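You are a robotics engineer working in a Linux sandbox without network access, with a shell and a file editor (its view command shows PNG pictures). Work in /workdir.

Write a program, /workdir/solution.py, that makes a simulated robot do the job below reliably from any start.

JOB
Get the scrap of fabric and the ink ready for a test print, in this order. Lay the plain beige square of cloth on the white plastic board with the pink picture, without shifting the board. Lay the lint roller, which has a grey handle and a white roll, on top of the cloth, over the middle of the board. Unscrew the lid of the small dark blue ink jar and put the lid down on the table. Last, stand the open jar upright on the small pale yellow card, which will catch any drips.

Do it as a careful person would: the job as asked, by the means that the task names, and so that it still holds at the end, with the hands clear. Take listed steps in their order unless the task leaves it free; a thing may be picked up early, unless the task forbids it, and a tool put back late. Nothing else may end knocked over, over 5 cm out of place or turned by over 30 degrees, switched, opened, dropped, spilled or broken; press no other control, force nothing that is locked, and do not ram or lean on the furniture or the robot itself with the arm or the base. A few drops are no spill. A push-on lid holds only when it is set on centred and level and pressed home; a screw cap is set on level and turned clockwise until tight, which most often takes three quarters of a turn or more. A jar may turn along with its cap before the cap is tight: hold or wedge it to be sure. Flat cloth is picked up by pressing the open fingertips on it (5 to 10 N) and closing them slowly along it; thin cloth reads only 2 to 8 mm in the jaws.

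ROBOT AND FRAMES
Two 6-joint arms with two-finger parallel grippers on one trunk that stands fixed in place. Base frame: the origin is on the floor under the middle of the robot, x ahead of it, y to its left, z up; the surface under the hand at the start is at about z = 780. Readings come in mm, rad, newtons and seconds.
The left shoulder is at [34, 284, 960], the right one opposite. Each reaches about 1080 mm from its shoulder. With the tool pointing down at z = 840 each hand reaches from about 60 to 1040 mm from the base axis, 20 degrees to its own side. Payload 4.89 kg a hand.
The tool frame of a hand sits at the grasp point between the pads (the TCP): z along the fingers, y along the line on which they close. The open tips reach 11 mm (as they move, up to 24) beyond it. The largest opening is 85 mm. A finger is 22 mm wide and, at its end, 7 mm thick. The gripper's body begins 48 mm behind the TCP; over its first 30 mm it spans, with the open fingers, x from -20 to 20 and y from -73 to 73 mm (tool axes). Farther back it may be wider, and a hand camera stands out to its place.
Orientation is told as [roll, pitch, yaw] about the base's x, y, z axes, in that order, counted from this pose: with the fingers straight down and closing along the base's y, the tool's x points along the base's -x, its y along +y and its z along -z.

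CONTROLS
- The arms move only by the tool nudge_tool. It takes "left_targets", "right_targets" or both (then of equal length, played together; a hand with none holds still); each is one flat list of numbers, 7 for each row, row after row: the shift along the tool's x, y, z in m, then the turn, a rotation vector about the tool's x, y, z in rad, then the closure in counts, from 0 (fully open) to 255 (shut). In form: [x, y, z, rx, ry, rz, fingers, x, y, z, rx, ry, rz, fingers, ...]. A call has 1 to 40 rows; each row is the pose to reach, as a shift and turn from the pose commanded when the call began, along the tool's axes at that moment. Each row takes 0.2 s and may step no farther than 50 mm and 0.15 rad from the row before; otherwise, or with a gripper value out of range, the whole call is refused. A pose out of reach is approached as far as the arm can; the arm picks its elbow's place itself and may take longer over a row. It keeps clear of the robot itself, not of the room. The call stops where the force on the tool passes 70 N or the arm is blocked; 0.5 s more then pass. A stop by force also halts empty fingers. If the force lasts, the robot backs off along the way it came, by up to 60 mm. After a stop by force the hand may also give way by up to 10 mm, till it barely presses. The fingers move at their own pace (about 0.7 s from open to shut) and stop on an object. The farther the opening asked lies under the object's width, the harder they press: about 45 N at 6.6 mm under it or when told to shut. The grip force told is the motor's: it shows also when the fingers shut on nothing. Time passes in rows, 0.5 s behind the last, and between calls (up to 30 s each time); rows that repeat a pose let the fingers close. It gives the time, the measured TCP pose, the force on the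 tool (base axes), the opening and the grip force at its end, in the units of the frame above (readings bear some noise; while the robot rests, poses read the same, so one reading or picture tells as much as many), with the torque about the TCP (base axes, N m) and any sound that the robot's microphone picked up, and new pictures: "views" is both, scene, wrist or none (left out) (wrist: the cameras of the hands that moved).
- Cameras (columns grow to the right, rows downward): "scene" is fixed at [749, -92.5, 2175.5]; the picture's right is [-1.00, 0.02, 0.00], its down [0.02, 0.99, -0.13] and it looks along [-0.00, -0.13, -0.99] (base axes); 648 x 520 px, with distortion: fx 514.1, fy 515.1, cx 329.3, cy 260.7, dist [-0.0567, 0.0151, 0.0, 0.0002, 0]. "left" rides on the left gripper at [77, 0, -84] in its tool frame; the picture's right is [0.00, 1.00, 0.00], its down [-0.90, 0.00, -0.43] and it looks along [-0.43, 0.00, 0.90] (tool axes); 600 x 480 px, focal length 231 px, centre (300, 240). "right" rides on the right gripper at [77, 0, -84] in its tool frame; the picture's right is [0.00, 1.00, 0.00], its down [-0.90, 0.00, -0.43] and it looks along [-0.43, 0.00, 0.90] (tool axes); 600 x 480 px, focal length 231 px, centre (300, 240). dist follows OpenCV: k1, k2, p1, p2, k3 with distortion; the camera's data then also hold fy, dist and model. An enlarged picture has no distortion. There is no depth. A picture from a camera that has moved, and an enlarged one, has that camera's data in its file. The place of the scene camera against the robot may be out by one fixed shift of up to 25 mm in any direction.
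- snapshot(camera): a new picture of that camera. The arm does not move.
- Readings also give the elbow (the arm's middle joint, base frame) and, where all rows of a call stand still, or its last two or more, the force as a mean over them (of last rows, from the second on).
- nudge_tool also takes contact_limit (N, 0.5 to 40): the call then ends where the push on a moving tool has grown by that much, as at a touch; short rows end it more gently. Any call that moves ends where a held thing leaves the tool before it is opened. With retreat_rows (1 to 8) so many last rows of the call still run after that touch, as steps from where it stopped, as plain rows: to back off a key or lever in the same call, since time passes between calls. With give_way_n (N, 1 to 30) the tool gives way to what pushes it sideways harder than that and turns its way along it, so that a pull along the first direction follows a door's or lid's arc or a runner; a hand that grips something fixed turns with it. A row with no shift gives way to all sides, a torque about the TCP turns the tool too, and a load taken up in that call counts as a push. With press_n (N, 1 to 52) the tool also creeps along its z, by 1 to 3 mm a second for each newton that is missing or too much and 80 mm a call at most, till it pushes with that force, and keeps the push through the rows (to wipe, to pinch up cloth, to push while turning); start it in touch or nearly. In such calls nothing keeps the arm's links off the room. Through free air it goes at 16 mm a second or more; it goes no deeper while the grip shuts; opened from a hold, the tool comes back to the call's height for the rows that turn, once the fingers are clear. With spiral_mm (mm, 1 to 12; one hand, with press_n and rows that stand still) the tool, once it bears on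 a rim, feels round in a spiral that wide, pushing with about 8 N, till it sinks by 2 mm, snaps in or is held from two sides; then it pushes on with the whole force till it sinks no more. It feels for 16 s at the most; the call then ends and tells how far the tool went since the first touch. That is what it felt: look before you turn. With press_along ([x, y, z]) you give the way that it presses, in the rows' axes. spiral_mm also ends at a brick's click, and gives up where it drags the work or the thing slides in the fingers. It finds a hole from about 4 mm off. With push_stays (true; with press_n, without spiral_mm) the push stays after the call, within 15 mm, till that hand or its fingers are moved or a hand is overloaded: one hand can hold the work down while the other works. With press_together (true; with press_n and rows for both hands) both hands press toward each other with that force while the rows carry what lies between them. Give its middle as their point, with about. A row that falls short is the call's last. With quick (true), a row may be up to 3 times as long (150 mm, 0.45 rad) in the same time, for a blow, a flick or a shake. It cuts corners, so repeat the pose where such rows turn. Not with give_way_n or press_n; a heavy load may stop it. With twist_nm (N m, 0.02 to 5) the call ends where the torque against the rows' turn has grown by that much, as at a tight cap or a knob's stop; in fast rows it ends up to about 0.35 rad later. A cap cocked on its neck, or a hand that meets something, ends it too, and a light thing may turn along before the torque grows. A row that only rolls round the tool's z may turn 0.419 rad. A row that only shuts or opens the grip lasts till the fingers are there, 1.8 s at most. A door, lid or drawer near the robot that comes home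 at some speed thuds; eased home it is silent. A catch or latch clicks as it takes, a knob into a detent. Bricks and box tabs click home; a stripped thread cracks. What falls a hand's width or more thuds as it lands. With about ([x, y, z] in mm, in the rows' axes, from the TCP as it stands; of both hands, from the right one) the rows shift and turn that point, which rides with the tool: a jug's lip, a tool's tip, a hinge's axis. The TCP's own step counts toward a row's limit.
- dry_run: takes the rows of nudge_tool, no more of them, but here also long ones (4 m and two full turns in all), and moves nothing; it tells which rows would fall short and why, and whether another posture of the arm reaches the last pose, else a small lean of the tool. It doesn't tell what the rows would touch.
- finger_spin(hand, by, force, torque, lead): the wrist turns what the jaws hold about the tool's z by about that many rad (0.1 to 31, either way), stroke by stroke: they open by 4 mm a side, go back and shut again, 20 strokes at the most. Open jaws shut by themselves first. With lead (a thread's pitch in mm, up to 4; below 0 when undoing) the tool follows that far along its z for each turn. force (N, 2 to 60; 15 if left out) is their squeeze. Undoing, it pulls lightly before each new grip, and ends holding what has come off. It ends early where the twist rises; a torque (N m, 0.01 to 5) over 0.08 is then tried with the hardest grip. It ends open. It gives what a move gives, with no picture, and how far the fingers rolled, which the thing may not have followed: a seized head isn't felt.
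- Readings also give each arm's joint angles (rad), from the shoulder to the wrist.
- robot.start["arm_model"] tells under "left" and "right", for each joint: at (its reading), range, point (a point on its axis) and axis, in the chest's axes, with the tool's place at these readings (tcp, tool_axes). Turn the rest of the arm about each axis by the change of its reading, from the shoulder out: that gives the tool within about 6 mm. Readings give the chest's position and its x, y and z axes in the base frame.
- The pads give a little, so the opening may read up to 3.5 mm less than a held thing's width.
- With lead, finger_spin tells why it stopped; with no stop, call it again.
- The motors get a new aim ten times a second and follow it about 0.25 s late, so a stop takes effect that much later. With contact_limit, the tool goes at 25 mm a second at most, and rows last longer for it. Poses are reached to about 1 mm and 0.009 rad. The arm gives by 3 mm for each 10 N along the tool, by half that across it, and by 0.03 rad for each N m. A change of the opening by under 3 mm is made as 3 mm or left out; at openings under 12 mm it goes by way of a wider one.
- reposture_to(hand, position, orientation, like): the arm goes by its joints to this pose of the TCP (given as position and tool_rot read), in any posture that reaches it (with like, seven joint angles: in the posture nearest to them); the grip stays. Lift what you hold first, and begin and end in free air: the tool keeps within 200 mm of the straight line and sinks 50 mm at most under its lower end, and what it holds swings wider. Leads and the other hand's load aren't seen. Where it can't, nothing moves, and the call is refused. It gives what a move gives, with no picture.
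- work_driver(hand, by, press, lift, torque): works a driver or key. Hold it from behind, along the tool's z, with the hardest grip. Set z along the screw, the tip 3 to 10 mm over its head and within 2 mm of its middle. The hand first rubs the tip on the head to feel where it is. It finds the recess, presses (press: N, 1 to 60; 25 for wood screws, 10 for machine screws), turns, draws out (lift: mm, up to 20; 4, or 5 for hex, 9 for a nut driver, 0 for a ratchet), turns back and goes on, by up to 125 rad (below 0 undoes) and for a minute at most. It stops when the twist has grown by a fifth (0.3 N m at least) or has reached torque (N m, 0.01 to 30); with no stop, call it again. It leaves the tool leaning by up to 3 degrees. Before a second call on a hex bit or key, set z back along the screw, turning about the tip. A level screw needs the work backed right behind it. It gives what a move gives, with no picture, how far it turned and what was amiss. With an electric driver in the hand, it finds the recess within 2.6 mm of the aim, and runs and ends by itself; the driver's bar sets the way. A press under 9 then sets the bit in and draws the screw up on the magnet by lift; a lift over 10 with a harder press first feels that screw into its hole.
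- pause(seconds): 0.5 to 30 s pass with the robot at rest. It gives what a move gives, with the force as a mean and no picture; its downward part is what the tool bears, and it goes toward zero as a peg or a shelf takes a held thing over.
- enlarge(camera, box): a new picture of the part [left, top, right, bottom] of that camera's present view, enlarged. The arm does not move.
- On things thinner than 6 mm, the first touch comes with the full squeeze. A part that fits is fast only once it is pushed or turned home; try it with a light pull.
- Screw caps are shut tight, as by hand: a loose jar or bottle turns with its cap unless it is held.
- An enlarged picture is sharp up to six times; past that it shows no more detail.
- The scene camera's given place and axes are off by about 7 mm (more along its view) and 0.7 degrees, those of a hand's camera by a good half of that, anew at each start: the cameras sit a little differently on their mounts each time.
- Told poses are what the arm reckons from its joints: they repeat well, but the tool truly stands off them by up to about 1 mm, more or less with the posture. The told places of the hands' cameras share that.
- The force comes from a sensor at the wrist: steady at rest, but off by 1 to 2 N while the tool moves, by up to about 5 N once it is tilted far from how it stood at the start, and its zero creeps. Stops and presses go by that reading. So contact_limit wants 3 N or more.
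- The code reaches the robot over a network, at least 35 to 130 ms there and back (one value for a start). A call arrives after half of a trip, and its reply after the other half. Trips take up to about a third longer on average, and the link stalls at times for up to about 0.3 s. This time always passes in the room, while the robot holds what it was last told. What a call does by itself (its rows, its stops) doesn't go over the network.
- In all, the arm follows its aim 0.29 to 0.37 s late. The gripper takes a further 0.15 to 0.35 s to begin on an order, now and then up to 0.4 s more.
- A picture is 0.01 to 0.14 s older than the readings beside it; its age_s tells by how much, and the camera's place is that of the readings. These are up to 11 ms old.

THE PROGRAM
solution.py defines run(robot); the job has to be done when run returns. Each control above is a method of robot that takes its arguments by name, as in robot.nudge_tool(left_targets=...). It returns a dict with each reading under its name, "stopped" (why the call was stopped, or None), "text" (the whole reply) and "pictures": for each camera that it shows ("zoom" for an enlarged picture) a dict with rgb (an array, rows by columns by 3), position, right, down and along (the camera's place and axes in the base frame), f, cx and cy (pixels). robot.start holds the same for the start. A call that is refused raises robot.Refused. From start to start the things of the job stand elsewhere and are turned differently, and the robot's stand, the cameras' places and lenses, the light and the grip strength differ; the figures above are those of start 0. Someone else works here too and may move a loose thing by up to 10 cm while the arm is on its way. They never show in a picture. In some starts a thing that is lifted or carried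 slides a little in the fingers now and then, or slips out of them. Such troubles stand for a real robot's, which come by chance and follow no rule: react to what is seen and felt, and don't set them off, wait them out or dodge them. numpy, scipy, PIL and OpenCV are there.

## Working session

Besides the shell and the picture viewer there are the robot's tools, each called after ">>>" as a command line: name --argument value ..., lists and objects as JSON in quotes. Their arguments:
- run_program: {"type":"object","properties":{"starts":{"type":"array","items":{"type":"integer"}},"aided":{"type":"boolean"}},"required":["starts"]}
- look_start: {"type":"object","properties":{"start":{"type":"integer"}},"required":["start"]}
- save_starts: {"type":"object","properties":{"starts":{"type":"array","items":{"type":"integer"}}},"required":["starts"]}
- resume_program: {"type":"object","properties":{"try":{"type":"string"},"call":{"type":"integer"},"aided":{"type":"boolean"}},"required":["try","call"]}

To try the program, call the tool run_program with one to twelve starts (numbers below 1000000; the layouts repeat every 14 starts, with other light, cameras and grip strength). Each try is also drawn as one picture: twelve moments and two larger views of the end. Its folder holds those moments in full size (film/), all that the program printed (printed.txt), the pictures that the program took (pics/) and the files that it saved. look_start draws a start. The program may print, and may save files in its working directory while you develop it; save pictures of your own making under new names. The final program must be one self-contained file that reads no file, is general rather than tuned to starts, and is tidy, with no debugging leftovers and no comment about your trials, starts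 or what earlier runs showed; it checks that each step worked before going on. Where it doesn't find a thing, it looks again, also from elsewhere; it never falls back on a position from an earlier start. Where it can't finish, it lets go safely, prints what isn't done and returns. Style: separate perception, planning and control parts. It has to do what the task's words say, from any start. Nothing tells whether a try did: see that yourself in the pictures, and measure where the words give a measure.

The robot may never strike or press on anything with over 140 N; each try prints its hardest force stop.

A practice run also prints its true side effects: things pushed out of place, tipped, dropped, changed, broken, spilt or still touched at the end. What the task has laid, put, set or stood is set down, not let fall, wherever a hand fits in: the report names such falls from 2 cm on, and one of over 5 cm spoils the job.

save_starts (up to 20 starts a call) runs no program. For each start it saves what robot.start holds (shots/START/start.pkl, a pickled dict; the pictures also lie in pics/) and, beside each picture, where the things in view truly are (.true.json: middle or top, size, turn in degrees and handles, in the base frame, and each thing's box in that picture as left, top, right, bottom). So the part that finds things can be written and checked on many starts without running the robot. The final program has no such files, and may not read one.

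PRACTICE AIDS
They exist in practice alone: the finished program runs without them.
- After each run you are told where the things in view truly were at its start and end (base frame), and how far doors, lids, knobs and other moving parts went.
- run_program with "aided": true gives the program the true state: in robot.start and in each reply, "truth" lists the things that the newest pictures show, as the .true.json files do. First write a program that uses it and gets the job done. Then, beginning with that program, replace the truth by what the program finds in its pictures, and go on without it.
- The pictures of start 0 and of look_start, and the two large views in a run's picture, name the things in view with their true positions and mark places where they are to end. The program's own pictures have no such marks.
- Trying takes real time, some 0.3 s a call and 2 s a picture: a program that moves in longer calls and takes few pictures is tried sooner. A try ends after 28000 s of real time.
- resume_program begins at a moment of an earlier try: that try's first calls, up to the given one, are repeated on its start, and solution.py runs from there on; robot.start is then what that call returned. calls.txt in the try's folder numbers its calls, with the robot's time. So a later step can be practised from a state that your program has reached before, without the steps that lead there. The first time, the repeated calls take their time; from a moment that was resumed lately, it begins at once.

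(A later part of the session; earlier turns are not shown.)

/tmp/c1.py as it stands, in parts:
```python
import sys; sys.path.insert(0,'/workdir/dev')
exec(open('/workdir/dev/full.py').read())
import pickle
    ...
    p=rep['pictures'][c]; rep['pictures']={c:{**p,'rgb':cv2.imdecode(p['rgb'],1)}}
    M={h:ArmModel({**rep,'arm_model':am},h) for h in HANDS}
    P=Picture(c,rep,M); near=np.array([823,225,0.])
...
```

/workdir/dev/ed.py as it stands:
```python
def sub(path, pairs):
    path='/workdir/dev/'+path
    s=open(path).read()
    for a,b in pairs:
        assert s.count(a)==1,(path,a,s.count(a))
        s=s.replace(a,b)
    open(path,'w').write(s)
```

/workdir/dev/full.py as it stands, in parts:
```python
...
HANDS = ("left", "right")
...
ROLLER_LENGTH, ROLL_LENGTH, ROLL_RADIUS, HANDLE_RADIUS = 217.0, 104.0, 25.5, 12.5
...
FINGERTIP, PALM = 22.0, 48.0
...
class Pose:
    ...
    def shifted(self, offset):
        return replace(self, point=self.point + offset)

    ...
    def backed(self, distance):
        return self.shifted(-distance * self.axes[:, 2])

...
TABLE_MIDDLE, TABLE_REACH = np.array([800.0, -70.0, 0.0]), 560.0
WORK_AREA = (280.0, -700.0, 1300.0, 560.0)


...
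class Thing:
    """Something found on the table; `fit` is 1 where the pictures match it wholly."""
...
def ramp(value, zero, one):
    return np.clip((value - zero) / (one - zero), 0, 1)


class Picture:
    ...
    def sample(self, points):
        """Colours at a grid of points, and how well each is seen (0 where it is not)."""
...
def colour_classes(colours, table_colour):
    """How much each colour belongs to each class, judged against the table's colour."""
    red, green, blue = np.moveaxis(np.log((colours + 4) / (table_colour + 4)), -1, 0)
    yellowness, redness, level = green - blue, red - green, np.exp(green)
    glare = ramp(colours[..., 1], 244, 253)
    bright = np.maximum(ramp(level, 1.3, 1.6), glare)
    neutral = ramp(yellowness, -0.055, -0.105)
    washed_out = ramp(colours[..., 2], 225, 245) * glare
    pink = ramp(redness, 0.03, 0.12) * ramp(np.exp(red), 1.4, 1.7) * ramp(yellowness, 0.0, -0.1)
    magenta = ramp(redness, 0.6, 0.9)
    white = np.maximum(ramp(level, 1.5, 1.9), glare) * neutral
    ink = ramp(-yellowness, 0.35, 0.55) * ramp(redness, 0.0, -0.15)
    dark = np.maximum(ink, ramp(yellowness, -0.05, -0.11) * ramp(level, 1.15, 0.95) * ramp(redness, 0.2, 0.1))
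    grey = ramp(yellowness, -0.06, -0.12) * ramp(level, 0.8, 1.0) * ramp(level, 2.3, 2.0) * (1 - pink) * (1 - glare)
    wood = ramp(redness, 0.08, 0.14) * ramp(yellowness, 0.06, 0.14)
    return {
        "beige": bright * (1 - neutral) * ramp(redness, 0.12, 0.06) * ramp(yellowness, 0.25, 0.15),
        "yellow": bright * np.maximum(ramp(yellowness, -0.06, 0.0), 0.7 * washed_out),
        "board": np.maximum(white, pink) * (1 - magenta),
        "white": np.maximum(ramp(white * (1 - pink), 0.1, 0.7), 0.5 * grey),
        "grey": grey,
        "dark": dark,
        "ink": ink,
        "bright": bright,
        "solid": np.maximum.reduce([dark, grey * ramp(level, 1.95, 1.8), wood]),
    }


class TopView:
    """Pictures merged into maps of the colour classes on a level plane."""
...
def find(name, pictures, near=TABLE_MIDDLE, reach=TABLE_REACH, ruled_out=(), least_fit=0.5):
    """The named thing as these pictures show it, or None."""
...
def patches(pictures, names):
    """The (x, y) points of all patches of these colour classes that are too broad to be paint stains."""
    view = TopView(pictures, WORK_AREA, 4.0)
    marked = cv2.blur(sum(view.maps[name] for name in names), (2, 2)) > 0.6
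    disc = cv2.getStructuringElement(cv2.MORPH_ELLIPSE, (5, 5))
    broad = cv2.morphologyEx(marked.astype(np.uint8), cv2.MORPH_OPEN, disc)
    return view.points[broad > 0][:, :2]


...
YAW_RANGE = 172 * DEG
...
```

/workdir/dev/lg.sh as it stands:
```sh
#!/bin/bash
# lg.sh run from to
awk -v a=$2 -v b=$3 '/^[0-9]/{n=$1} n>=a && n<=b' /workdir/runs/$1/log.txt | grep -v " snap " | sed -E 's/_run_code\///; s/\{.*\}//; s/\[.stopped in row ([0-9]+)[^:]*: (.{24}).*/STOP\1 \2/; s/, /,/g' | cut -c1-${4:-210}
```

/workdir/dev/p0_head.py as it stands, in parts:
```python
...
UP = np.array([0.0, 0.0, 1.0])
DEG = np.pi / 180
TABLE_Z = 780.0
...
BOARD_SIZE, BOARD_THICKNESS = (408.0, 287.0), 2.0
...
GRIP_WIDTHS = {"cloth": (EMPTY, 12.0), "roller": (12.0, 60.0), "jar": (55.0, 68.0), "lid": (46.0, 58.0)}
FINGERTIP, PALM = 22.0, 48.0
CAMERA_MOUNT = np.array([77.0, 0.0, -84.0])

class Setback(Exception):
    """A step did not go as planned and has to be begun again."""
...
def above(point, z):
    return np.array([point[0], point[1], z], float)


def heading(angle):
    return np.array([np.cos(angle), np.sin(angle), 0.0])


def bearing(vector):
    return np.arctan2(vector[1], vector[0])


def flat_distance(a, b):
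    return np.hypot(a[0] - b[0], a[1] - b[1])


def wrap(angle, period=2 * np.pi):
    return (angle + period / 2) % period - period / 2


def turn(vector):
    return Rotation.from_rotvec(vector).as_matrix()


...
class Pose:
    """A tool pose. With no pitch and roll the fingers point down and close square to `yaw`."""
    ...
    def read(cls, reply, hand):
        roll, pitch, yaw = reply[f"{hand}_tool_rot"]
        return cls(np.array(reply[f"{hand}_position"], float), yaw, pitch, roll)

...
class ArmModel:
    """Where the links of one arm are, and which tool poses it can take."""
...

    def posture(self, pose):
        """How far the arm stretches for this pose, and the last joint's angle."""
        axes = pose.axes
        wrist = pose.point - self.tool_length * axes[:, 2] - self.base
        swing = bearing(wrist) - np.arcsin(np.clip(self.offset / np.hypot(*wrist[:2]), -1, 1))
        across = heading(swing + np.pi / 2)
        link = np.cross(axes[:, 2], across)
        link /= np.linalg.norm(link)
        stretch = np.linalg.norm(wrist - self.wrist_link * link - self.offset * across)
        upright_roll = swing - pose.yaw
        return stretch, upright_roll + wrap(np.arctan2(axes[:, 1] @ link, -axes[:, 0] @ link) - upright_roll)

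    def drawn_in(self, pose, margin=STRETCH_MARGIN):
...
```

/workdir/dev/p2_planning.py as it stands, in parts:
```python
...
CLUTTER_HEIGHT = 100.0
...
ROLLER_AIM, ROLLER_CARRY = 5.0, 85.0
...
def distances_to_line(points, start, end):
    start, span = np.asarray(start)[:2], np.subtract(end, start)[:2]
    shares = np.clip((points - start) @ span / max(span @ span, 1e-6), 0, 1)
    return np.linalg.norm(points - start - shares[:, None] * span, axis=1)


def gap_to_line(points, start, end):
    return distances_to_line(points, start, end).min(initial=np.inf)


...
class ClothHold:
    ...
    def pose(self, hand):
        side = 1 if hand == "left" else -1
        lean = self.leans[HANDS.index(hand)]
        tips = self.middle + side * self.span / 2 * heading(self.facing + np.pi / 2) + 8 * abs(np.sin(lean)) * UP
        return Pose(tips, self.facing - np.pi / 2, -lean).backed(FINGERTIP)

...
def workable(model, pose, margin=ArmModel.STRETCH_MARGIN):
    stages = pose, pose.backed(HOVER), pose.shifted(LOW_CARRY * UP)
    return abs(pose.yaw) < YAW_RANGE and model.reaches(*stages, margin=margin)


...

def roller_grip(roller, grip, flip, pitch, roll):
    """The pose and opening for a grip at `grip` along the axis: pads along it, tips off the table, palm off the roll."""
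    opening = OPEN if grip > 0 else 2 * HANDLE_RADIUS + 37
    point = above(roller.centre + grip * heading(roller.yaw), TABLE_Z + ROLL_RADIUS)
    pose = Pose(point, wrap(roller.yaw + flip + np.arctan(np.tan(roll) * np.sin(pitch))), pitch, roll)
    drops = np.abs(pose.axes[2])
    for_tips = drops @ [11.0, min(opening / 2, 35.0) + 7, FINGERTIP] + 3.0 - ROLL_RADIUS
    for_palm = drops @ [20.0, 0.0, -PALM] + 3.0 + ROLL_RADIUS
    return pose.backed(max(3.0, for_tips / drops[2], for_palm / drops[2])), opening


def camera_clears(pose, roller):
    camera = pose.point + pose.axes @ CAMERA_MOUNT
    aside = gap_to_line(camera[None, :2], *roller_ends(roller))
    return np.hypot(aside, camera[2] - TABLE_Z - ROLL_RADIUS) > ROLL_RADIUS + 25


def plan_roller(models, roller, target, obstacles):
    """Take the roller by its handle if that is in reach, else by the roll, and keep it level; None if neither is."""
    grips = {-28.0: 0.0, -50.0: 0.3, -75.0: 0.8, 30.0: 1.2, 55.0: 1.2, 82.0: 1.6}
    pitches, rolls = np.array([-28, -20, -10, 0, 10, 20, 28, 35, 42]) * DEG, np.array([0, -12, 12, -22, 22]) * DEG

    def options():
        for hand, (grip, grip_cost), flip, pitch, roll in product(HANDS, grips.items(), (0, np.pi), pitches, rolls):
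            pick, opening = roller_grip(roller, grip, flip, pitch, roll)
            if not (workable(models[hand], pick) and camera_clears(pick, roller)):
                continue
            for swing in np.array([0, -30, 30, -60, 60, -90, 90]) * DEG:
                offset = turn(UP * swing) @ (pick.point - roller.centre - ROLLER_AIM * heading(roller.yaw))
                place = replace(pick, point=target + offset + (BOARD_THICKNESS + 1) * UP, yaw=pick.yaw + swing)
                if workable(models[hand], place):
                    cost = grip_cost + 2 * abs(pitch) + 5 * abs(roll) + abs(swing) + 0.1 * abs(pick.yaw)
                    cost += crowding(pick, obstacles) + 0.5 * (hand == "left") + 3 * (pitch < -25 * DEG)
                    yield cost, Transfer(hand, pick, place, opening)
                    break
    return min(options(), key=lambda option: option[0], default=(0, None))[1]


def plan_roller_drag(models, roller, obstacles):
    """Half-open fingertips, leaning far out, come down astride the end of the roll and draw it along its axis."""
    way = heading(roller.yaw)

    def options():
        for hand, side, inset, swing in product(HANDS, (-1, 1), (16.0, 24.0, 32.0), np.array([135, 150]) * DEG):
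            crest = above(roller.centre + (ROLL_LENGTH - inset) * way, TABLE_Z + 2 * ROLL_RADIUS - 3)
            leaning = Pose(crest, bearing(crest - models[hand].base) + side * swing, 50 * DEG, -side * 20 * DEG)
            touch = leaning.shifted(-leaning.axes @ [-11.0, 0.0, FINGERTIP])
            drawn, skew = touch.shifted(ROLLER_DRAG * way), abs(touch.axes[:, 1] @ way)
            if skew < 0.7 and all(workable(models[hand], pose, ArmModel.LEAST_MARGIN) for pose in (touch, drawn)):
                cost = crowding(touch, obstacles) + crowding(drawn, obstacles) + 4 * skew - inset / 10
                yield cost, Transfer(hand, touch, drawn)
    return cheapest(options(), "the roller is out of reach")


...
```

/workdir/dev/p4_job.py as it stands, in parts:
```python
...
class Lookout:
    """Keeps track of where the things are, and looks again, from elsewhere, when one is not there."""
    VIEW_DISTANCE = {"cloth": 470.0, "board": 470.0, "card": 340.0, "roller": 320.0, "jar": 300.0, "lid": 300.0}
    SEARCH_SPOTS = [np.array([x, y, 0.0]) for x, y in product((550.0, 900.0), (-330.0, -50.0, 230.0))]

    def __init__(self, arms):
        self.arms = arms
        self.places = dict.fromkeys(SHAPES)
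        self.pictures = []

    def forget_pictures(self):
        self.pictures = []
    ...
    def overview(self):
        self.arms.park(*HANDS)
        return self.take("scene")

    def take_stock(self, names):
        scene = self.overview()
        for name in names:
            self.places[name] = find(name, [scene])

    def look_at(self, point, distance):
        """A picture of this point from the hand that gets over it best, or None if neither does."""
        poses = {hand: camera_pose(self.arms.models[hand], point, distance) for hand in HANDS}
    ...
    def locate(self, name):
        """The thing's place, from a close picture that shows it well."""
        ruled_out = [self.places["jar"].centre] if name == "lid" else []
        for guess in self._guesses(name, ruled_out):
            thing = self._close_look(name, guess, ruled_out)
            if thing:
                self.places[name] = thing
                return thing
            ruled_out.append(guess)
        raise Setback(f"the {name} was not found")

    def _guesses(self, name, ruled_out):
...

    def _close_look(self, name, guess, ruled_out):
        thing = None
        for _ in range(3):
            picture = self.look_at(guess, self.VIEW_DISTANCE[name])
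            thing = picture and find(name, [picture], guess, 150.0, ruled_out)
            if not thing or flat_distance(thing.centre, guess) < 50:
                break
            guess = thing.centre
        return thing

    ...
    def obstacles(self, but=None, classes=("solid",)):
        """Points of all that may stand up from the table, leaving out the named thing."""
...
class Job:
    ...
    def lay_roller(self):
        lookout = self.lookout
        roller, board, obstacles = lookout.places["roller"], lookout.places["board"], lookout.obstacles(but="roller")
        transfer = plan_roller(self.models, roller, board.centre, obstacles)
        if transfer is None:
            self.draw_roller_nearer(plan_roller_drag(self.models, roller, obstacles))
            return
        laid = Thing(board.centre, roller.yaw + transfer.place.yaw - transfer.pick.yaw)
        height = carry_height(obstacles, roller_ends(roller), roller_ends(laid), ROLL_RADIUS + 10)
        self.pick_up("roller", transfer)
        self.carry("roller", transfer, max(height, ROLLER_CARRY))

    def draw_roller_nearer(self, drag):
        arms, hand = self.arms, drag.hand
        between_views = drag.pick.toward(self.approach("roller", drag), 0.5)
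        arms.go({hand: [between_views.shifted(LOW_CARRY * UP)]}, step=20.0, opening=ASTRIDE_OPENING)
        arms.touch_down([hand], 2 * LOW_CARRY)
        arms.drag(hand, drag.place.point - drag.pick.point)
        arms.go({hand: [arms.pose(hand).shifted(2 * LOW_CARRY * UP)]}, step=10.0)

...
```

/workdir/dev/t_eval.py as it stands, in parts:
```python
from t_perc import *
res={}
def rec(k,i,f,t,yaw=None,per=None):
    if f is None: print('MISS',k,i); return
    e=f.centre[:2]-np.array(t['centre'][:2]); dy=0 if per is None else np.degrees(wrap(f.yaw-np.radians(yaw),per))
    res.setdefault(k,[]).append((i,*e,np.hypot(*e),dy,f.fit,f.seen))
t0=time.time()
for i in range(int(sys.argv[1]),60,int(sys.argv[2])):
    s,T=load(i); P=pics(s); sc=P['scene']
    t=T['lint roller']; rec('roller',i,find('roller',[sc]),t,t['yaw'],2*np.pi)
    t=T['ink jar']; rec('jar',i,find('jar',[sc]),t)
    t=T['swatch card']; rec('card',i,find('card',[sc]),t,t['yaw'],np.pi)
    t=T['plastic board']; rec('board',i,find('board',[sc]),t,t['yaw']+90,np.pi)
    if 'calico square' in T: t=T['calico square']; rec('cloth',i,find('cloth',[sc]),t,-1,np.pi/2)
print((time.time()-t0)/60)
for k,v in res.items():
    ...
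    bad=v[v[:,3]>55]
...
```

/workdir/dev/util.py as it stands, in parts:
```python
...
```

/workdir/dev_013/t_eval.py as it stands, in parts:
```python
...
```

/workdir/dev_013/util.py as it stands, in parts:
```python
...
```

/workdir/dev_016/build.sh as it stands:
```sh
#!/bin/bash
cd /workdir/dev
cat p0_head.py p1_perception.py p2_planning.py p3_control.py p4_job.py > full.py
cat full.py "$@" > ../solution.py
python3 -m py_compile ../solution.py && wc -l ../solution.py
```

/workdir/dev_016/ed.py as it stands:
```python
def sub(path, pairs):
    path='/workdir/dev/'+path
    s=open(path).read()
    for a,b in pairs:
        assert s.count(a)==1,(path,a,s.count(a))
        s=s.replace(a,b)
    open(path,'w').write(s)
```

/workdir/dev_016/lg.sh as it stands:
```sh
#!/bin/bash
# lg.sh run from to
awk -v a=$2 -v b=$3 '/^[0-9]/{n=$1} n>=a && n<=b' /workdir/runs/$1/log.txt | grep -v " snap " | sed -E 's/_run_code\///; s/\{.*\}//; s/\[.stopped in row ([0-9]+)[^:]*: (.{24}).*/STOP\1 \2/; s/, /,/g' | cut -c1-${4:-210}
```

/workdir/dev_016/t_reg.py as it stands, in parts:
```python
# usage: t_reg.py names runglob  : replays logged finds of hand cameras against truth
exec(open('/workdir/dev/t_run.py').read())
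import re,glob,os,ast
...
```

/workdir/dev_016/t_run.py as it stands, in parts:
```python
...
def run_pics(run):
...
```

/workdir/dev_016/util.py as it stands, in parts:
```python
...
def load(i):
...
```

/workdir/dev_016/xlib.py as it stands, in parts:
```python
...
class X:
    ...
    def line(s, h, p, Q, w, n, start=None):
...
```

```bash
cd /workdir/dev; cat > /tmp/e.py <<'EOF'
import sys; sys.path.insert(0,'/workdir/dev')
from ed import sub
sub('p0_head.py',[('''    def posture(self, pose):
        """How far the arm stretches for this pose, and the last joint's angle."""
        axes = pose.axes
        wrist = pose.point - self.tool_length * axes[:, 2] - self.base
        swing = bearing(wrist) - np.arcsin(np.clip(self.offset / np.hypot(*wrist[:2]), -1, 1))
        across = heading(swing + np.pi / 2)
        link = np.cross(axes[:, 2], across)
        link /= np.linalg.norm(link)
        stretch = np.linalg.norm(wrist - self.wrist_link * link - self.offset * across)
        upright_roll = swing - pose.yaw
        return stretch, upright_roll + wrap(np.arctan2(axes[:, 1] @ link, -axes[:, 0] @ link) - upright_roll)
''','''    def wrist(self, pose):
        """Where the wrist's three joints would be for this pose."""
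        along = pose.axes[:, 2]
        last = pose.point - self.tool_length * along
        swing = bearing(last - self.base) - np.arcsin(np.clip(self.offset / flat_distance(last, self.base), -1, 1))
        across = heading(swing + np.pi / 2)
        link = np.cross(along, across)
        middle = last - self.wrist_link * link / np.linalg.norm(link)
        return middle - self.offset * across, middle, last

    def posture(self, pose):
        """How far the arm stretches for this pose, and the last joint's angle."""
        first, middle, last = self.wrist(pose)
        link = (last - middle) @ pose.axes
        upright_roll = bearing(first - self.base) - pose.yaw
        return np.linalg.norm(first - self.base), upright_roll + wrap(np.arctan2(link[1], -link[0]) - upright_roll)
'''),
('''FINGERTIP, PALM = 22.0, 48.0
''','''FINGERTIP, PALM, WRIST_RADIUS = 22.0, 48.0, 65.0
''')])
sub('p1_perception.py',[('''"yellow": bright * np.maximum(ramp(yellowness, -0.06, 0.0), 0.7 * washed_out),''',
'''"yellow": bright * np.maximum(ramp(yellowness, -0.06, 0.0), 0.4 + 0.3 * washed_out),''')])
sub('p2_planning.py',[
('''def roller_grip(roller, grip, flip, pitch, roll):
    """The pose and opening for a grip at `grip` along the axis: pads along it, tips off the table, palm off the roll."""
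''','''def wrist_clears(model, pose, obstacles):
    """The wrist comes low when the hand leans far out; it must then be well aside of all that stands."""
    first, middle, _ = model.wrist(pose)
    is_high = first[2] - WRIST_RADIUS > TABLE_Z + CLUTTER_HEIGHT
    return is_high or gap_to_line(obstacles, first, middle) > WRIST_RADIUS + 15


def roller_grip(roller, grip, flip, pitch, roll):
    """The pose and opening for a grip at `grip` along the axis, with the tips off the table, the palm off the roll."""
'''),
('''            if not (workable(models[hand], pick) and camera_clears(pick, roller)):
                continue
            for swing in np.array([0, -30, 30, -60, 60, -90, 90]) * DEG:
                offset = turn(UP * swing) @ (pick.point - roller.centre - ROLLER_AIM * heading(roller.yaw))
                place = replace(pick, point=target + offset + (BOARD_THICKNESS + 1) * UP, yaw=pick.yaw + swing)
                if workable(models[hand], place):
''','''            if not (is_free(hand, pick) and camera_clears(pick, roller)):
                continue
            for swing in np.array([0, -30, 30, -60, 60, -90, 90]) * DEG:
                offset = turn(UP * swing) @ (pick.point - roller.centre - ROLLER_AIM * heading(roller.yaw))
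                place = replace(pick, point=target + offset + (BOARD_THICKNESS + 1) * UP, yaw=pick.yaw + swing)
                if is_free(hand, place):
'''),
('''np.array([0, -12, 12, -22, 22]) * DEG

    def options():
''','''np.array([0, -12, 12, -22, 22]) * DEG

    def is_free(hand, pose):
        return workable(models[hand], pose) and wrist_clears(models[hand], pose, obstacles)

    def options():
'''),
('''    way = heading(roller.yaw)

    def options():
''','''    way = heading(roller.yaw)

    def is_free(hand, pose):
        return workable(models[hand], pose, ArmModel.LEAST_MARGIN) and wrist_clears(models[hand], pose, obstacles)

    def options():
'''),
('''            if skew < 0.7 and all(workable(models[hand], pose, ArmModel.LEAST_MARGIN) for pose in (touch, drawn)):
''','''            if skew < 0.7 and is_free(hand, touch) and is_free(hand, drawn):
''')])
sub('p4_job.py',[
('''    SEARCH_SPOTS = [''','''    VIEWPOINTS = [np.array([0.0, y, 0.0]) for y in (0.0, -150.0, 150.0)]
    SEARCH_SPOTS = ['''),
('''        """The thing's place, from a close picture that shows it well."""
        ruled_out = [self.places["jar"].centre] if name == "lid" else []
        for guess in self._guesses(name, ruled_out):
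            thing = self._close_look(name, guess, ruled_out)
            if thing:
                self.places[name] = thing
                return thing
            ruled_out.append(guess)
        raise Setback(f"the {name} was not found")
''','''        """The thing's place, from a close picture that shows it well; glare may hide it from straight above."""
        ruled_out = [self.places["jar"].centre] if name == "lid" else []
        for guess in self._guesses(name, ruled_out):
            for aside in self.VIEWPOINTS:
                thing = self._close_look(name, guess, aside, ruled_out)
                if thing:
                    self.places[name] = thing
                    return thing
        raise Setback(f"the {name} was not found")
'''),
('''        scene = self.overview()
        for _ in range(2):
            thing = find(name, [scene], ruled_out=ruled_out)
            if thing:
                yield thing.centre
''','''        scene, tried = self.overview(), []
        for _ in range(2):
            thing = find(name, [scene], ruled_out=ruled_out + tried)
            if thing:
                tried.append(thing.centre)
                yield thing.centre
'''),
('''    def _close_look(self, name, guess, ruled_out):
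        thing = None
        for _ in range(3):
            picture = self.look_at(guess, self.VIEW_DISTANCE[name])
''','''    def _close_look(self, name, guess, aside, ruled_out):
        thing = None
        for _ in range(3):
            picture = self.look_at(guess + aside, self.VIEW_DISTANCE[name])
''')])
EOF
cp -r /workdir/dev /workdir/dev_025; python3 /tmp/e.py && ./build.sh dbg.py && awk 'length>120' full.py
cat > /tmp/p.py <<'EOF'
import sys; sys.path.insert(0,'/workdir/dev')
from util import load
import numpy as np
A={};B={}
exec(open('/workdir/dev_025/full.py').read(),A); exec(open('/workdir/dev/full.py').read(),B)
s,T=load(0); rng=np.random.default_rng(0); worst=0
for h in ('left','right'):
    a,b=A['ArmModel'](s,h),B['ArmModel'](s,h)
    for _ in range(3000):
        P=A['Pose'](rng.uniform([400,-680,800],[1150,600,1200]),rng.uniform(-3,3),rng.uniform(-.9,1.3),rng.uniform(-.4,.4))
        d=np.abs(np.subtract(a.posture(P),b.posture(P))).max()
        if d>1e-6: print(h,P,a.posture(P),b.posture(P))
        worst=max(worst,d)
print(worst)
EOF
python3 /tmp/p.py | tail -8; python3 /tmp/c1.py
```

```text
1326 ../solution.py
4.547473508864641e-13
180 scene [([830.0, 242.0], 0.77, 1.0)]
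187 left [([818.0, 222.0], 0.72, 1.0)]
189 left [([980.0, 341.0], 0.0, -0.0)]
215 left [([818.0, 222.0], 0.65, 1.0)]
230 left [([820.0, 232.0], 0.55, 0.95)]
232 scene [([832.0, 254.0], 0.92, 0.86)]
234 left [([820.0, 232.0], 0.26, 0.98)]
242 left [([820.0, 232.0], 0.95, 0.92)]
256 left [([820.0, 232.0], 0.92, 0.55)]
258 left [([820.0, 232.0], 0.93, 0.58)]
272 left [([820.0, 232.0], 0.53, 0.47)]
274 scene [([832.0, 253.0], 0.79, 0.43)]
301 left [([820.0, 232.0], 0.5, 0.46)]
303 scene [([832.0, 253.0], 0.78, 0.43)]
```

```bash
cd /workdir/dev; (python3 t_eval.py 0 1 2>&1 | grep -A1 "^card\|MISS card") & python3 t_reg.py card '0[01]*' '02*' | tail -20; wait
```

```text
025_start499999 [178] card look_at None ([823.0, 220.0, 781.0], -119.0, 0, None) None
025_start499999 [189] card look_at None ([823.0, 220.0, 781.0], -119.0, 0, None) None
('card', 'look_at') 125 miss 2 err med/max 4.1 9.5 fit min/med 0.72 0.93 seen min 0.36 along -0.5 2.8
card err pct50/90/max [15.2  26.84 43.85] mean [-2.1   3.73] yaw [0.6 1.6] fit [0.94 0.95 0.96] seen [0.45 1.  ]
board err pct50/90/max [14.76 27.06 35.94] mean [-3.83 -1.83] yaw [0.4 1.2] fit [0.88 0.9  0.93] seen [0.15 0.75]
```

```bash
cd /workdir/dev; python3 - <<'EOF'
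from ed import sub
sub('p1_perception.py',[('0.4 + 0.3 * washed_out','0.7 * washed_out')])
EOF
./build.sh dbg.py; cat /workdir/runs/020_start499999/calls.txt | sed -n 25,40p | cut -c1-150
```

```text
1326 ../solution.py
25 70.0 s nudge_tool
26 74.9 s nudge_tool
27 79.8 s nudge_tool
28 79.9 s snapshot
29 80.1 s snapshot
30 80.3 s snapshot
31 84.0 s nudge_tool
32 84.0 s snapshot
33 92.0 s nudge_tool
34 92.0 s snapshot
35 98.7 s nudge_tool
36 98.7 s snapshot
37 102.4 s nudge_tool
38 102.5 s snapshot
39 108.3 s nudge_tool
40 108.4 s snapshot
```

>>> run_program --starts '[499999]' --aided true

```text
start 499999: the program ran to its end; ended at 192 s after 82 calls; force stops 0; side effects: none; picture: runs/026_start499999/film.png
truly, at the start (base frame, mm): calico square middle [551.0, 259.0, 781.0], its own corners [[396.0, 418.0, 781.0], [394.0, 115.0, 781.0], [697.0, 106.0, 781.0], [699.0, 409.0, 781.0]], 100% lying open; plastic board middle [560.0, -162.0, 781.0], turned -91.0 degrees; lint roller middle [1072.0, -136.0, 806.0], turned 153.0 degrees; ink jar middle [760.0, 69.0, 819.0], turned -90.0 degrees; side table top [854.0, -111.0, 780.0], turned -90.0 degrees; swatch card middle [823.0, 220.0, 781.0], turned -119.0 degrees; ink jar lid middle [760.0, 69.0, 854.0], turned -90.0 degrees; mixing cup middle [916.0, 380.0, 828.0], turned -90.0 degrees
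truly, at the end (base frame, mm): calico square middle [558.0, -169.0, 783.0], its own corners [[406.0, -11.0, 782.0], [406.0, -314.0, 782.0], [683.0, -316.0, 787.0], [709.0, -25.0, 782.0]], 100% lying open; plastic board middle [560.0, -162.0, 781.0], turned -91.0 degrees; lint roller middle [1171.0, -123.0, 806.0], turned 155.0 degrees; ink jar middle [760.0, 69.0, 819.0], turned -90.0 degrees; side table top [854.0, -111.0, 780.0], turned -90.0 degrees; swatch card middle [823.0, 220.0, 781.0], turned -119.0 degrees; stained rag middle [686.0, -597.0, 788.0], its own corners [[508.0, -538.0, 781.0], [603.0, -758.0, 781.0], [863.0, -640.0, 781.0], [757.0, -429.0, 782.0]], 71% lying open
Setback (lay the roller on the cloth): the right hand closed to 0 mm, which is not the roller
Setback (lay the roller on the cloth): the roller is out of reach
Setback (lay the roller on the cloth): the roller is out of reach
Setback (lay the roller on the cloth): the roller is out of reach
Setback (lay the roller on the cloth): the roller is out of reach
Setback (lay the roller on the cloth): the roller is out of reach
Setback (lay the roller on the cloth): the roller is out of reach
Setback (lay the roller on the cloth): the roller is out of reach
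Setback (lay the roller on the cloth): the roller is out of reach
Setback (lay the roller on the cloth): the roller is out of reach
Not done: lay the roller on the cloth; unscrew the lid and put it down; stand the jar on the card
```

```bash
cd /workdir; dev/lg.sh 026_start499999 28 52 220; cat > /tmp/d.py <<'EOF'
import sys; sys.path.insert(0,'/workdir/dev')
exec(open('/workdir/dev/t_run.py').read()); exec(open('/workdir/dev/p2_planning.py').read())
P=run_pics('026_start499999'); print([(n,v[0]) for n,v in P.all.items()])
ns=sorted(P.all)[-2:]
pts=patches([P[n] for n in ns],('solid',))
im=np.zeros((320,320,3),np.uint8)
v=TopView([P[n] for n in ns],WORK_AREA,2.0)
cols=[P[n].sample(v.points) for n in ns]
im=np.where((cols[0][1]>cols[1][1])[...,None],cols[0][0],cols[1][0]).astype(np.uint8)[...,::-1].copy()
px=lambda p:(int((p[0]-WORK_AREA[0])/2),int((p[1]-WORK_AREA[1])/2))
for p in pts: cv2.circle(im,px(p),1,(0,0,255),-1)
M=P.all[ns[0]][2]
for p,r in [([1082.4,-91.7,853.0],[-20,50,168]),([1011.0,-55.4,848.2],[-21,50,167])]:
    Q=Pose(np.array(p),r[2]*DEG,r[1]*DEG,r[0]*DEG); a,b,c=M['right'].wrist(Q); cv2.line(im,px(a),px(b),(0,255,0),2); print(a,b,c,gap_to_line(pts,a,b))
cv2.imwrite('/tmp/d.png',im)
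EOF
python3 /tmp/d.py
```

```text
      find board ['right'] ([552.7,-165.3],-0.8,0.9,0.29) ('TRUE',[560.0,-162.0,781.0],-91.0,0,None)
      find cloth ['right'] ([545.8,-174.2],-2.6,0.91,0.88) ('TRUE',[558.0,-169.0,783.0],None,None,1.0)
      find board ['right'] ([553.8,-166.2],-0.8,0.91,0.29) ('TRUE',[560.0,-162.0,781.0],-91.0,0,None)
31 t=80.2 _close_look/look_at/travel  |r [998.2,-139.5,1002.6] rpy[0,-30,17] F[0.6,-0.1,1.5] w85.3 g0.1 
      find roller ['right'] ([1063.5,-137.5],152.6,0.83,1.0) ('TRUE',[1072.0,-136.0,806.0],153.0,0,None)
33 t=84.8 pick_up/approach/travel  |r [947.2,-99.2,908.1] rpy[12,-20,-32] F[0.3,0.2,1.3] w85.3 g0.1 
      find roller ['right'] ([1081.9,-142.1],152.6,0.57,1.0) ('TRUE',[1072.0,-136.0,806.0],153.0,0,None)
35 t=89.1 work_through/lay_roller/pick_up  |r [977.5,-105.0,878.7] rpy[12,-20,-32] F[0.5,0.1,1.6] w85.3 g0.0 
36 t=92.5 lay_roller/pick_up/reach_in  |r [1005.3,-104.2,815.4] rpy[12,-20,-32] F[0.2,0.3,1.4] w85.3 g0.1 
37 t=94.6 pick_up/grip/set_jaws  |r [1005.3,-104.3,815.4] rpy[12,-20,-32] F[0.0,0.4,1.4] w0.0 g38.1 
38 t=95.5 work_through/let_go/set_jaws  |r [1005.3,-104.3,815.4] rpy[12,-20,-32] F[0.3,-0.1,1.2] w0.0 g38.1 
39 t=97.0 work_through/let_go/withdraw  |r [965.8,-103.9,906.6] rpy[12,-20,-32] F[0.1,-0.1,1.2] w0.0 g37.8 
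40 t=101.7 _close_look/look_at/travel  |r [578.8,-155.3,1164.8] rpy[0,0,27] F[0.2,-0.2,0.6] w85.3 g0.0 
      find board ['right'] ([553.0,-165.0],-0.8,0.9,0.3) ('TRUE',[560.0,-162.0,781.0],-91.0,0,None)
42 t=105.5 _close_look/look_at/travel  |r [1005.3,-161.8,1004.6] rpy[0,-30,15] F[0.3,-0.3,1.6] w85.3 g0.1 
      find roller ['right'] ([1162.5,-125.3],154.2,0.73,1.0) ('TRUE',[1171.0,-123.0,806.0],155.0,0,None)
44 t=108.8 _close_look/look_at/travel  |r [1049.4,-155.5,987.4] rpy[0,-40,15] F[0.4,0.1,1.4] w85.3 g0.0 
      find roller ['right'] ([1163.8,-126.4],154.2,0.72,1.0) ('TRUE',[1171.0,-123.0,806.0],155.0,0,None)
46 t=113.3 _close_look/look_at/travel  |r [577.2,-152.6,1163.1] rpy[0,0,27] F[0.4,-0.5,0.8] w85.3 g0.1 
      find board ['right'] ([554.2,-165.8],-0.8,0.9,0.3) ('TRUE',[560.0,-162.0,781.0],-91.0,0,None)
48 t=117.2 _close_look/look_at/travel  |r [1050.0,-156.3,985.1] rpy[0,-40,15] F[0.1,-0.6,1.4] w85.3 g0.0 
      find roller ['right'] ([1164.2,-126.0],154.2,0.73,1.0) ('TRUE',[1171.0,-123.0,806.0],155.0,0,None)
50 t=121.8 _close_look/look_at/travel  |r [579.2,-153.6,1163.7] rpy[0,0,28] F[0.2,-0.5,0.3] w85.3 g0.0 
      find board ['right'] ([553.3,-166.7],-0.8,0.91,0.3) ('TRUE',[560.0,-162.0,781.0],-91.0,0,None)
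52 t=125.7 _close_look/look_at/travel  |r [1050.3,-157.2,985.6] rpy[0,-40,15] F[-0.3,0.2,1.2] w85.3 g0.0 
[(2, 'scene'), (4, 'right'), (7, 'left'), (9, 'left'), (10, 'right'), (13, 'left'), (14, 'right'), (20, 'left'), (21, 'right'), (28, 'right'), (29, 'right'), (30, 'right'), (32, 'right'), (34, 'right'), (41, 'right'), (43, 'right'), (45, 'right'), (47, 'right'), (49, 'right'), (51, 'right'), (53, 'right'), (55, 'right'), (57, 'right'), (59, 'right'), (61, 'right'), (63, 'right'), (65, 'right'), (67, 'right'), (69, 'right'), (71, 'right'), (73, 'right'), (75, 'right'), (77, 'right'), (79, 'right'), (81, 'right')]
[ 858.5  -278.92  919.57] [ 835.19 -146.98  919.57] [ 894.74 -136.45  999.22] 0.0770555893934858
[ 795.4  -245.21  913.47] [ 764.42 -114.86  913.47] [ 822.8  -100.98  993.47] 56.23951635614188
```

View /tmp/d.png

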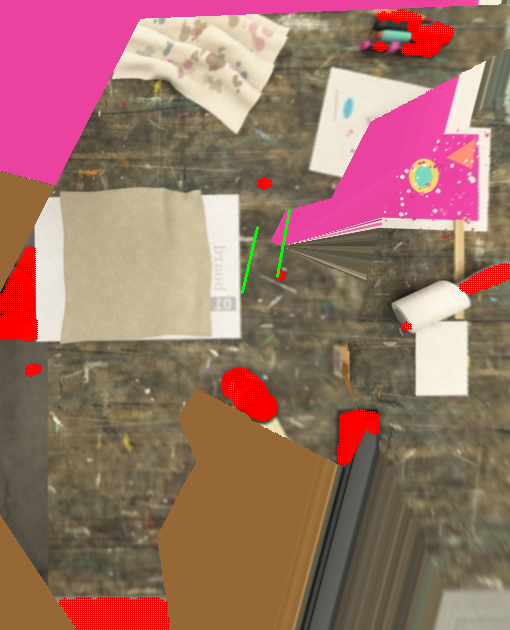

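```bash
cd /workdir/dev; cat > /tmp/g.py <<'EOF'
import sys; sys.path.insert(0,'/workdir/dev')
exec(open('/workdir/dev/full.py').read())
from util import load
s,T=load(499999%14); M={h:ArmModel(s,h) for h in HANDS}
d=lambda *a: np.degrees(a).round().astype(int).tolist()
for c,y in [((1164,-126),154.2),((1097,-98),147)]:
  roller=Thing(np.array([*c,0.]),y*DEG); way=heading(roller.yaw); out=[]
  for hand,side,inset,swing,pitch,roll in product(HANDS,(-1,1),(16.,24.),(120,135,150,165,180),(35,40,43,46,50),(0,10,20,28)):
    crest = above(roller.centre + (ROLL_LENGTH - inset) * way, TABLE_Z + 2 * ROLL_RADIUS - 3)
    leaning = Pose(crest, bearing(crest - M[hand].base) + side * swing*DEG, pitch * DEG, -side * roll * DEG)
    touch = leaning.shifted(-leaning.axes @ [-11.0, 0.0, FINGERTIP]); drawn=touch.shifted(80*way)
    skew=abs(touch.axes[:,1]@way)
    ex=max(M[hand].posture(p)[0]-M[hand].length for q in (touch,drawn) for p in (q,q.shifted(18*UP),q.backed(100)))
    h=min(M[hand].wrist(p)[0][2] for p in (touch,drawn))
    if abs(touch.yaw)<YAW_RANGE and abs(M[hand].posture(touch)[1])<M[hand].roll_limit-8*DEG and h>925 and skew<0.72 and inset==16: out.append((round(ex,1),round(h),hand,side,inset,swing,pitch,roll,round(skew,2),d(touch.yaw)))
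  print(c)
  for o in sorted(out)[:14]: print('  ',o)
r=Thing(np.array([1000.,-100,0]),150*DEG)
for pitch in (28,35,38,39,40,42):
    print(pitch,[round(M['right'].wrist(roller_grip(r,g,0,pitch*DEG,ro*DEG)[0])[0][2]) for g in (82.,-28.) for ro in (0,12,-12,22,-22)])
EOF
python3 /tmp/g.py
```

```text
(1164, -126)
   (np.float64(-8.1), 930, 'right', 1, 16.0, 135, 43, 28, np.float64(0.3), [153])
   (np.float64(-8.1), 931, 'right', 1, 16.0, 150, 43, 28, np.float64(0.52), [168])
   (np.float64(-7.9), 933, 'right', 1, 16.0, 150, 46, 20, np.float64(0.46), [168])
   (np.float64(-4.8), 940, 'right', 1, 16.0, 135, 40, 28, np.float64(0.28), [153])
   (np.float64(-3.3), 942, 'right', 1, 16.0, 150, 40, 28, np.float64(0.5), [168])
   (np.float64(-3.3), 944, 'right', 1, 16.0, 150, 43, 20, np.float64(0.45), [168])
   (np.float64(-2.2), 933, 'right', -1, 16.0, 165, 46, 20, np.float64(0.68), [-147])
   (np.float64(-0.8), 927, 'right', 1, 16.0, 150, 50, 10, np.float64(0.36), [168])
   (np.float64(1.6), 933, 'right', 1, 16.0, 135, 46, 20, np.float64(0.23), [153])
   (np.float64(2.1), 956, 'right', 1, 16.0, 135, 35, 28, np.float64(0.25), [153])
   (np.float64(2.1), 956, 'right', 1, 16.0, 150, 40, 20, np.float64(0.44), [168])
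   (np.float64(3.5), 945, 'right', -1, 16.0, 165, 43, 20, np.float64(0.68), [-147])
   (np.float64(4.2), 931, 'right', 1, 16.0, 120, 43, 28, np.float64(0.06), [138])
   (np.float64(4.5), 944, 'right', 1, 16.0, 150, 46, 10, np.float64(0.36), [168])
(1097, -98)
   (np.float64(-54.2), 931, 'right', 1, 16.0, 150, 43, 28, np.float64(0.65), [171])
   (np.float64(-54.1), 930, 'right', 1, 16.0, 135, 43, 28, np.float64(0.45), [156])
   (np.float64(-54.0), 933, 'right', 1, 16.0, 150, 46, 20, np.float64(0.61), [171])
   (np.float64(-50.9), 940, 'right', 1, 16.0, 135, 40, 28, np.float64(0.44), [156])
   (np.float64(-49.5), 942, 'right', 1, 16.0, 150, 40, 28, np.float64(0.63), [171])
   (np.float64(-49.4), 944, 'right', 1, 16.0, 150, 43, 20, np.float64(0.6), [171])
   (np.float64(-46.7), 927, 'right', 1, 16.0, 150, 50, 10, np.float64(0.52), [171])
   (np.float64(-44.3), 933, 'right', 1, 16.0, 135, 46, 20, np.float64(0.39), [156])
   (np.float64(-44.0), 956, 'right', 1, 16.0, 135, 35, 28, np.float64(0.4), [156])
   (np.float64(-43.9), 956, 'right', 1, 16.0, 150, 40, 20, np.float64(0.58), [171])
   (np.float64(-41.7), 931, 'right', 1, 16.0, 120, 43, 28, np.float64(0.23), [141])
   (np.float64(-41.4), 944, 'right', 1, 16.0, 150, 46, 10, np.float64(0.51), [171])
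   (np.float64(-41.4), 945, 'right', 1, 16.0, 135, 43, 20, np.float64(0.38), [156])
   (np.float64(-40.4), 941, 'right', 1, 16.0, 120, 40, 28, np.float64(0.21), [141])
28 [989, 1005, 979, 1010, 963, 986, 999, 976, 1003, 960]
35 [966, 979, 957, 983, 942, 962, 973, 953, 975, 939]
38 [956, 967, 946, 970, 932, 952, 961, 943, 962, 929]
39 [953, 963, 943, 966, 929, 949, 956, 939, 957, 926]
40 [950, 959, 939, 961, 926, 946, 952, 935, 953, 922]
42 [944, 950, 931, 952, 919, 939, 944, 928, 943, 915]
```

```bash
cd /workdir/dev; python3 - <<'EOF'
from ed import sub
sub('p2_planning.py',[('''    """The wrist comes low when the hand leans far out; it must then be well aside of all that stands."""
    first, middle, _ = model.wrist(pose)
    is_high = first[2] - WRIST_RADIUS > TABLE_Z + CLUTTER_HEIGHT
    return is_high or gap_to_line(obstacles, first, middle) > WRIST_RADIUS + 15
''','''    """The wrist comes low when the hand leans far out; nothing broad enough to be tall may then be near it."""
    first, middle, _ = model.wrist(pose)
    taken_area = PATCH_CELL ** 2 * np.sum(distances_to_line(obstacles, first, middle) < WRIST_RADIUS + 45)
    return first[2] - WRIST_RADIUS > TABLE_Z + CLUTTER_HEIGHT or taken_area < 40.0 ** 2
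''')])
sub('p1_perception.py',[('''WORK_AREA = (280.0, -700.0, 1300.0, 560.0)
''','''WORK_AREA, PATCH_CELL = (280.0, -700.0, 1300.0, 560.0), 4.0
'''),('view = TopView(pictures, WORK_AREA, 4.0)','view = TopView(pictures, WORK_AREA, PATCH_CELL)')])
sub('p4_job.py',[('''            self.draw_roller_nearer(plan_roller_drag(self.models, roller, obstacles))
''','''            self.draw_roller_nearer()
'''),('''    def draw_roller_nearer(self, drag):
        arms, hand = self.arms, drag.hand
''','''    def draw_roller_nearer(self):
        self.lookout.overview()
        drag = plan_roller_drag(self.models, self.lookout.places["roller"], self.lookout.obstacles(but="roller"))
        arms, hand = self.arms, drag.hand
''')])
EOF
./build.sh dbg.py; awk 'length>120' full.py
```

```text
1328 ../solution.py
```

>>> run_program --starts '[499999]' --aided true

```text
start 499999: the program ran to its end; ended at 415 s after 135 calls; force stops 0; side effects: none; picture: runs/027_start499999/film.png
truly, at the start (base frame, mm): calico square middle [551.0, 259.0, 781.0], its own corners [[396.0, 418.0, 781.0], [394.0, 115.0, 781.0], [697.0, 106.0, 781.0], [699.0, 409.0, 781.0]], 100% lying open; plastic board middle [560.0, -162.0, 781.0], turned -91.0 degrees; lint roller middle [1072.0, -136.0, 806.0], turned 153.0 degrees; ink jar middle [760.0, 69.0, 819.0], turned -90.0 degrees; side table top [854.0, -111.0, 780.0], turned -90.0 degrees; swatch card middle [823.0, 220.0, 781.0], turned -119.0 degrees; ink jar lid middle [760.0, 69.0, 854.0], turned -90.0 degrees; mixing cup middle [916.0, 380.0, 828.0], turned -90.0 degrees
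truly, at the end (base frame, mm): calico square middle [554.0, -170.0, 783.0], its own corners [[402.0, -10.0, 782.0], [399.0, -313.0, 782.0], [669.0, -317.0, 782.0], [705.0, -26.0, 782.0]], 100% lying open; plastic board middle [560.0, -162.0, 781.0], turned -91.0 degrees; lint roller middle [1099.0, -78.0, 806.0], turned 159.0 degrees; ink jar middle [760.0, 69.0, 819.0], turned -90.0 degrees; side table top [854.0, -111.0, 780.0], turned -90.0 degrees; swatch card middle [823.0, 220.0, 781.0], turned -119.0 degrees; stained rag middle [686.0, -597.0, 788.0], its own corners [[508.0, -538.0, 781.0], [603.0, -758.0, 781.0], [863.0, -640.0, 781.0], [757.0, -429.0, 782.0]], 71% lying open
Setback (lay the roller on the cloth): the right hand closed to 0 mm, which is not the roller
Setback (lay the roller on the cloth): the roller is no longer where it was
Setback (lay the roller on the cloth): the roller is no longer where it was
Setback (lay the roller on the cloth): the roller is no longer where it was
Setback (lay the roller on the cloth): the roller is no longer where it was
Setback (lay the roller on the cloth): the roller is no longer where it was
Setback (lay the roller on the cloth): the roller is no longer where it was
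Setback (lay the roller on the cloth): the roller is no longer where it was
Setback (lay the roller on the cloth): the roller is no longer where it was
Not done: lay the roller on the cloth; unscrew the lid and put it down; stand the jar on the card
```

```bash
cd /workdir; dev/lg.sh 027_start499999 44 85 220
```

```text
44 t=112.7 _close_look/look_at/travel  |r [1021.1,-137.9,964.3] rpy[0,-50,16] F[-0.3,-0.3,1.7] w84.7 g0.1 
      find roller ['right'] ([1161.9,-94.6],163.4,0.64,1.0) ('TRUE',[1168.0,-93.0,806.0],166.0,0,None)
46 t=120.7 overview/park/travel  |r [398.5,-678.1,1019.5] rpy[0,0,0] F[0.3,0.0,0.5] w84.7 g0.1 
48 t=129.1 draw_roller_nearer/approach/travel  |r [995.8,-94.0,912.1] rpy[-20,50,169] F[0.7,0.0,2.0] w84.7 g0.0 
      find roller ['right'] ([1177.2,-90.2],165.8,0.73,1.0) ('TRUE',[1168.0,-93.0,806.0],166.0,0,None)
50 t=131.6 work_through/lay_roller/draw_roller_nearer  |r [1076.8,-77.9,867.7] rpy[-20,50,169] F[0.1,-0.6,2.1] w30.3 g0.1 
51 t=134.0 lay_roller/draw_roller_nearer/touch_down  |r [1076.4,-77.8,851.3] rpy[-20,50,169] F[-0.1,-0.7,2.9] w30.3 g0.2 STOP10 the force on the tool ch
52 t=139.1 lay_roller/draw_roller_nearer/drag  |r [1001.0,-55.3,847.0] rpy[-20,51,168] F[2.2,-0.8,7.6] w30.3 g0.7 
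53 t=140.6 work_through/lay_roller/draw_roller_nearer  |r [1000.4,-54.3,879.1] rpy[-20,50,169] F[-0.1,-0.4,2.0] w30.3 g0.1 
54 t=147.9 _close_look/look_at/travel  |r [577.3,-153.8,1162.3] rpy[0,0,28] F[-0.3,-0.1,0.2] w85.3 g0.1 
      find board ['right'] ([554.2,-165.8],-0.8,0.91,0.3) ('TRUE',[560.0,-162.0,781.0],-91.0,0,None)
56 t=151.8 _close_look/look_at/travel  |r [1031.8,-134.8,963.1] rpy[-1,-50,17] F[0.4,-0.4,1.8] w85.3 g0.0 
      find roller ['right'] ([1092.6,-82.0],158.4,0.72,1.0) ('TRUE',[1099.0,-78.0,806.0],159.0,18,None)
58 t=155.0 _close_look/look_at/travel  |r [981.2,-118.0,988.0] rpy[0,-40,18] F[0.1,-0.2,1.3] w85.3 g0.1 
      find roller ['right'] ([1090.6,-80.4],159.2,0.73,1.0) ('TRUE',[1099.0,-78.0,806.0],159.0,18,None)
60 t=159.4 pick_up/approach/travel  |r [960.5,-72.1,908.1] rpy[22,-20,-29] F[0.1,-0.1,1.4] w85.3 g0.1 
      find roller ['right'] ([1055.4,-96.3],59.4,0.4,0.84) ('TRUE',[1099.0,-78.0,806.0],159.0,18,None)
62 t=166.7 _close_look/look_at/travel  |r [579.8,-153.9,1163.8] rpy[0,0,27] F[-0.3,0.1,0.2] w85.3 g0.1 
      find board ['right'] ([553.3,-166.7],-0.8,0.92,0.3) ('TRUE',[560.0,-162.0,781.0],-91.0,0,None)
64 t=170.5 _close_look/look_at/travel  |r [979.9,-120.6,1004.8] rpy[0,-30,18] F[-0.5,0.1,0.9] w85.3 g0.0 
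      find roller ['right'] ([1090.9,-80.1],158.4,0.76,1.0) ('TRUE',[1099.0,-78.0,806.0],159.0,18,None)
66 t=174.9 pick_up/approach/travel  |r [960.2,-69.3,908.5] rpy[22,-20,-29] F[0.2,-0.6,1.1] w85.3 g0.1 
      find roller ['right'] ([1197.5,22.9],-191.2,0.49,0.67) ('TRUE',[1099.0,-78.0,806.0],159.0,18,None)
68 t=182.8 _close_look/look_at/travel  |r [578.3,-152.4,1163.9] rpy[0,0,27] F[-0.4,-0.2,0.3] w85.3 g0.1 
      find board ['right'] ([554.5,-165.5],-0.8,0.9,0.3) ('TRUE',[560.0,-162.0,781.0],-91.0,0,None)
70 t=187.8 look_at/park/travel  |r [403.1,-681.3,1020.3] rpy[0,0,0] F[0.0,-0.1,0.2] w85.3 g0.1 
71 t=193.7 _close_look/look_at/travel  |l [1054.3,72.9,962.0] rpy[0,-50,-20] F[-1.8,-1.8,0.5] w85.3 g0.2 
      find roller ['left'] None ('TRUE',[1099.0,-78.0,806.0],159.0,18,None)
73 t=203.0 look_at/park/travel  |l [399.7,599.1,1019.2] rpy[0,0,0] F[0.3,-0.6,0.5] w85.3 g0.0 
74 t=209.0 _close_look/look_at/travel  |r [1050.2,-164.4,963.1] rpy[0,-50,14] F[0.2,-0.5,1.3] w85.3 g0.1 
      find roller ['right'] ([1090.8,-81.4],158.6,0.74,0.97) ('TRUE',[1099.0,-78.0,806.0],159.0,18,None)
76 t=213.7 _close_look/look_at/travel  |r [1012.8,-246.1,1005.3] rpy[0,-30,11] F[0.0,-0.7,0.4] w85.3 g0.1 
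      find roller ['right'] ([1090.8,-80.2],158.4,0.77,1.0) ('TRUE',[1099.0,-78.0,806.0],159.0,18,None)
78 t=218.4 pick_up/approach/travel  |r [960.7,-70.1,907.2] rpy[22,-20,-30] F[-0.2,-0.3,1.2] w85.3 g0.1 
      find roller ['right'] ([1194.4,22.2],-191.2,0.45,0.68) ('TRUE',[1099.0,-78.0,806.0],159.0,18,None)
80 t=226.3 _close_look/look_at/travel  |r [578.7,-153.5,1162.9] rpy[0,0,27] F[-0.4,-0.1,0.1] w85.3 g0.1 
      find board ['right'] ([553.7,-166.3],-0.8,0.91,0.3) ('TRUE',[560.0,-162.0,781.0],-91.0,0,None)
82 t=231.3 look_at/park/travel  |r [399.1,-679.0,1020.6] rpy[0,0,0] F[-0.3,0.1,0.2] w85.3 g0.0 
83 t=237.2 _close_look/look_at/travel  |l [1052.7,75.2,959.4] rpy[0,-50,-19] F[-2.2,-1.9,0.2] w85.3 g0.0 
      find roller ['left'] None ('TRUE',[1099.0,-78.0,806.0],159.0,18,None)
85 t=245.8 look_at/park/travel  |l [400.7,599.9,1019.4] rpy[0,0,0] F[0.2,-0.6,0.4] w85.3 g0.1 
```

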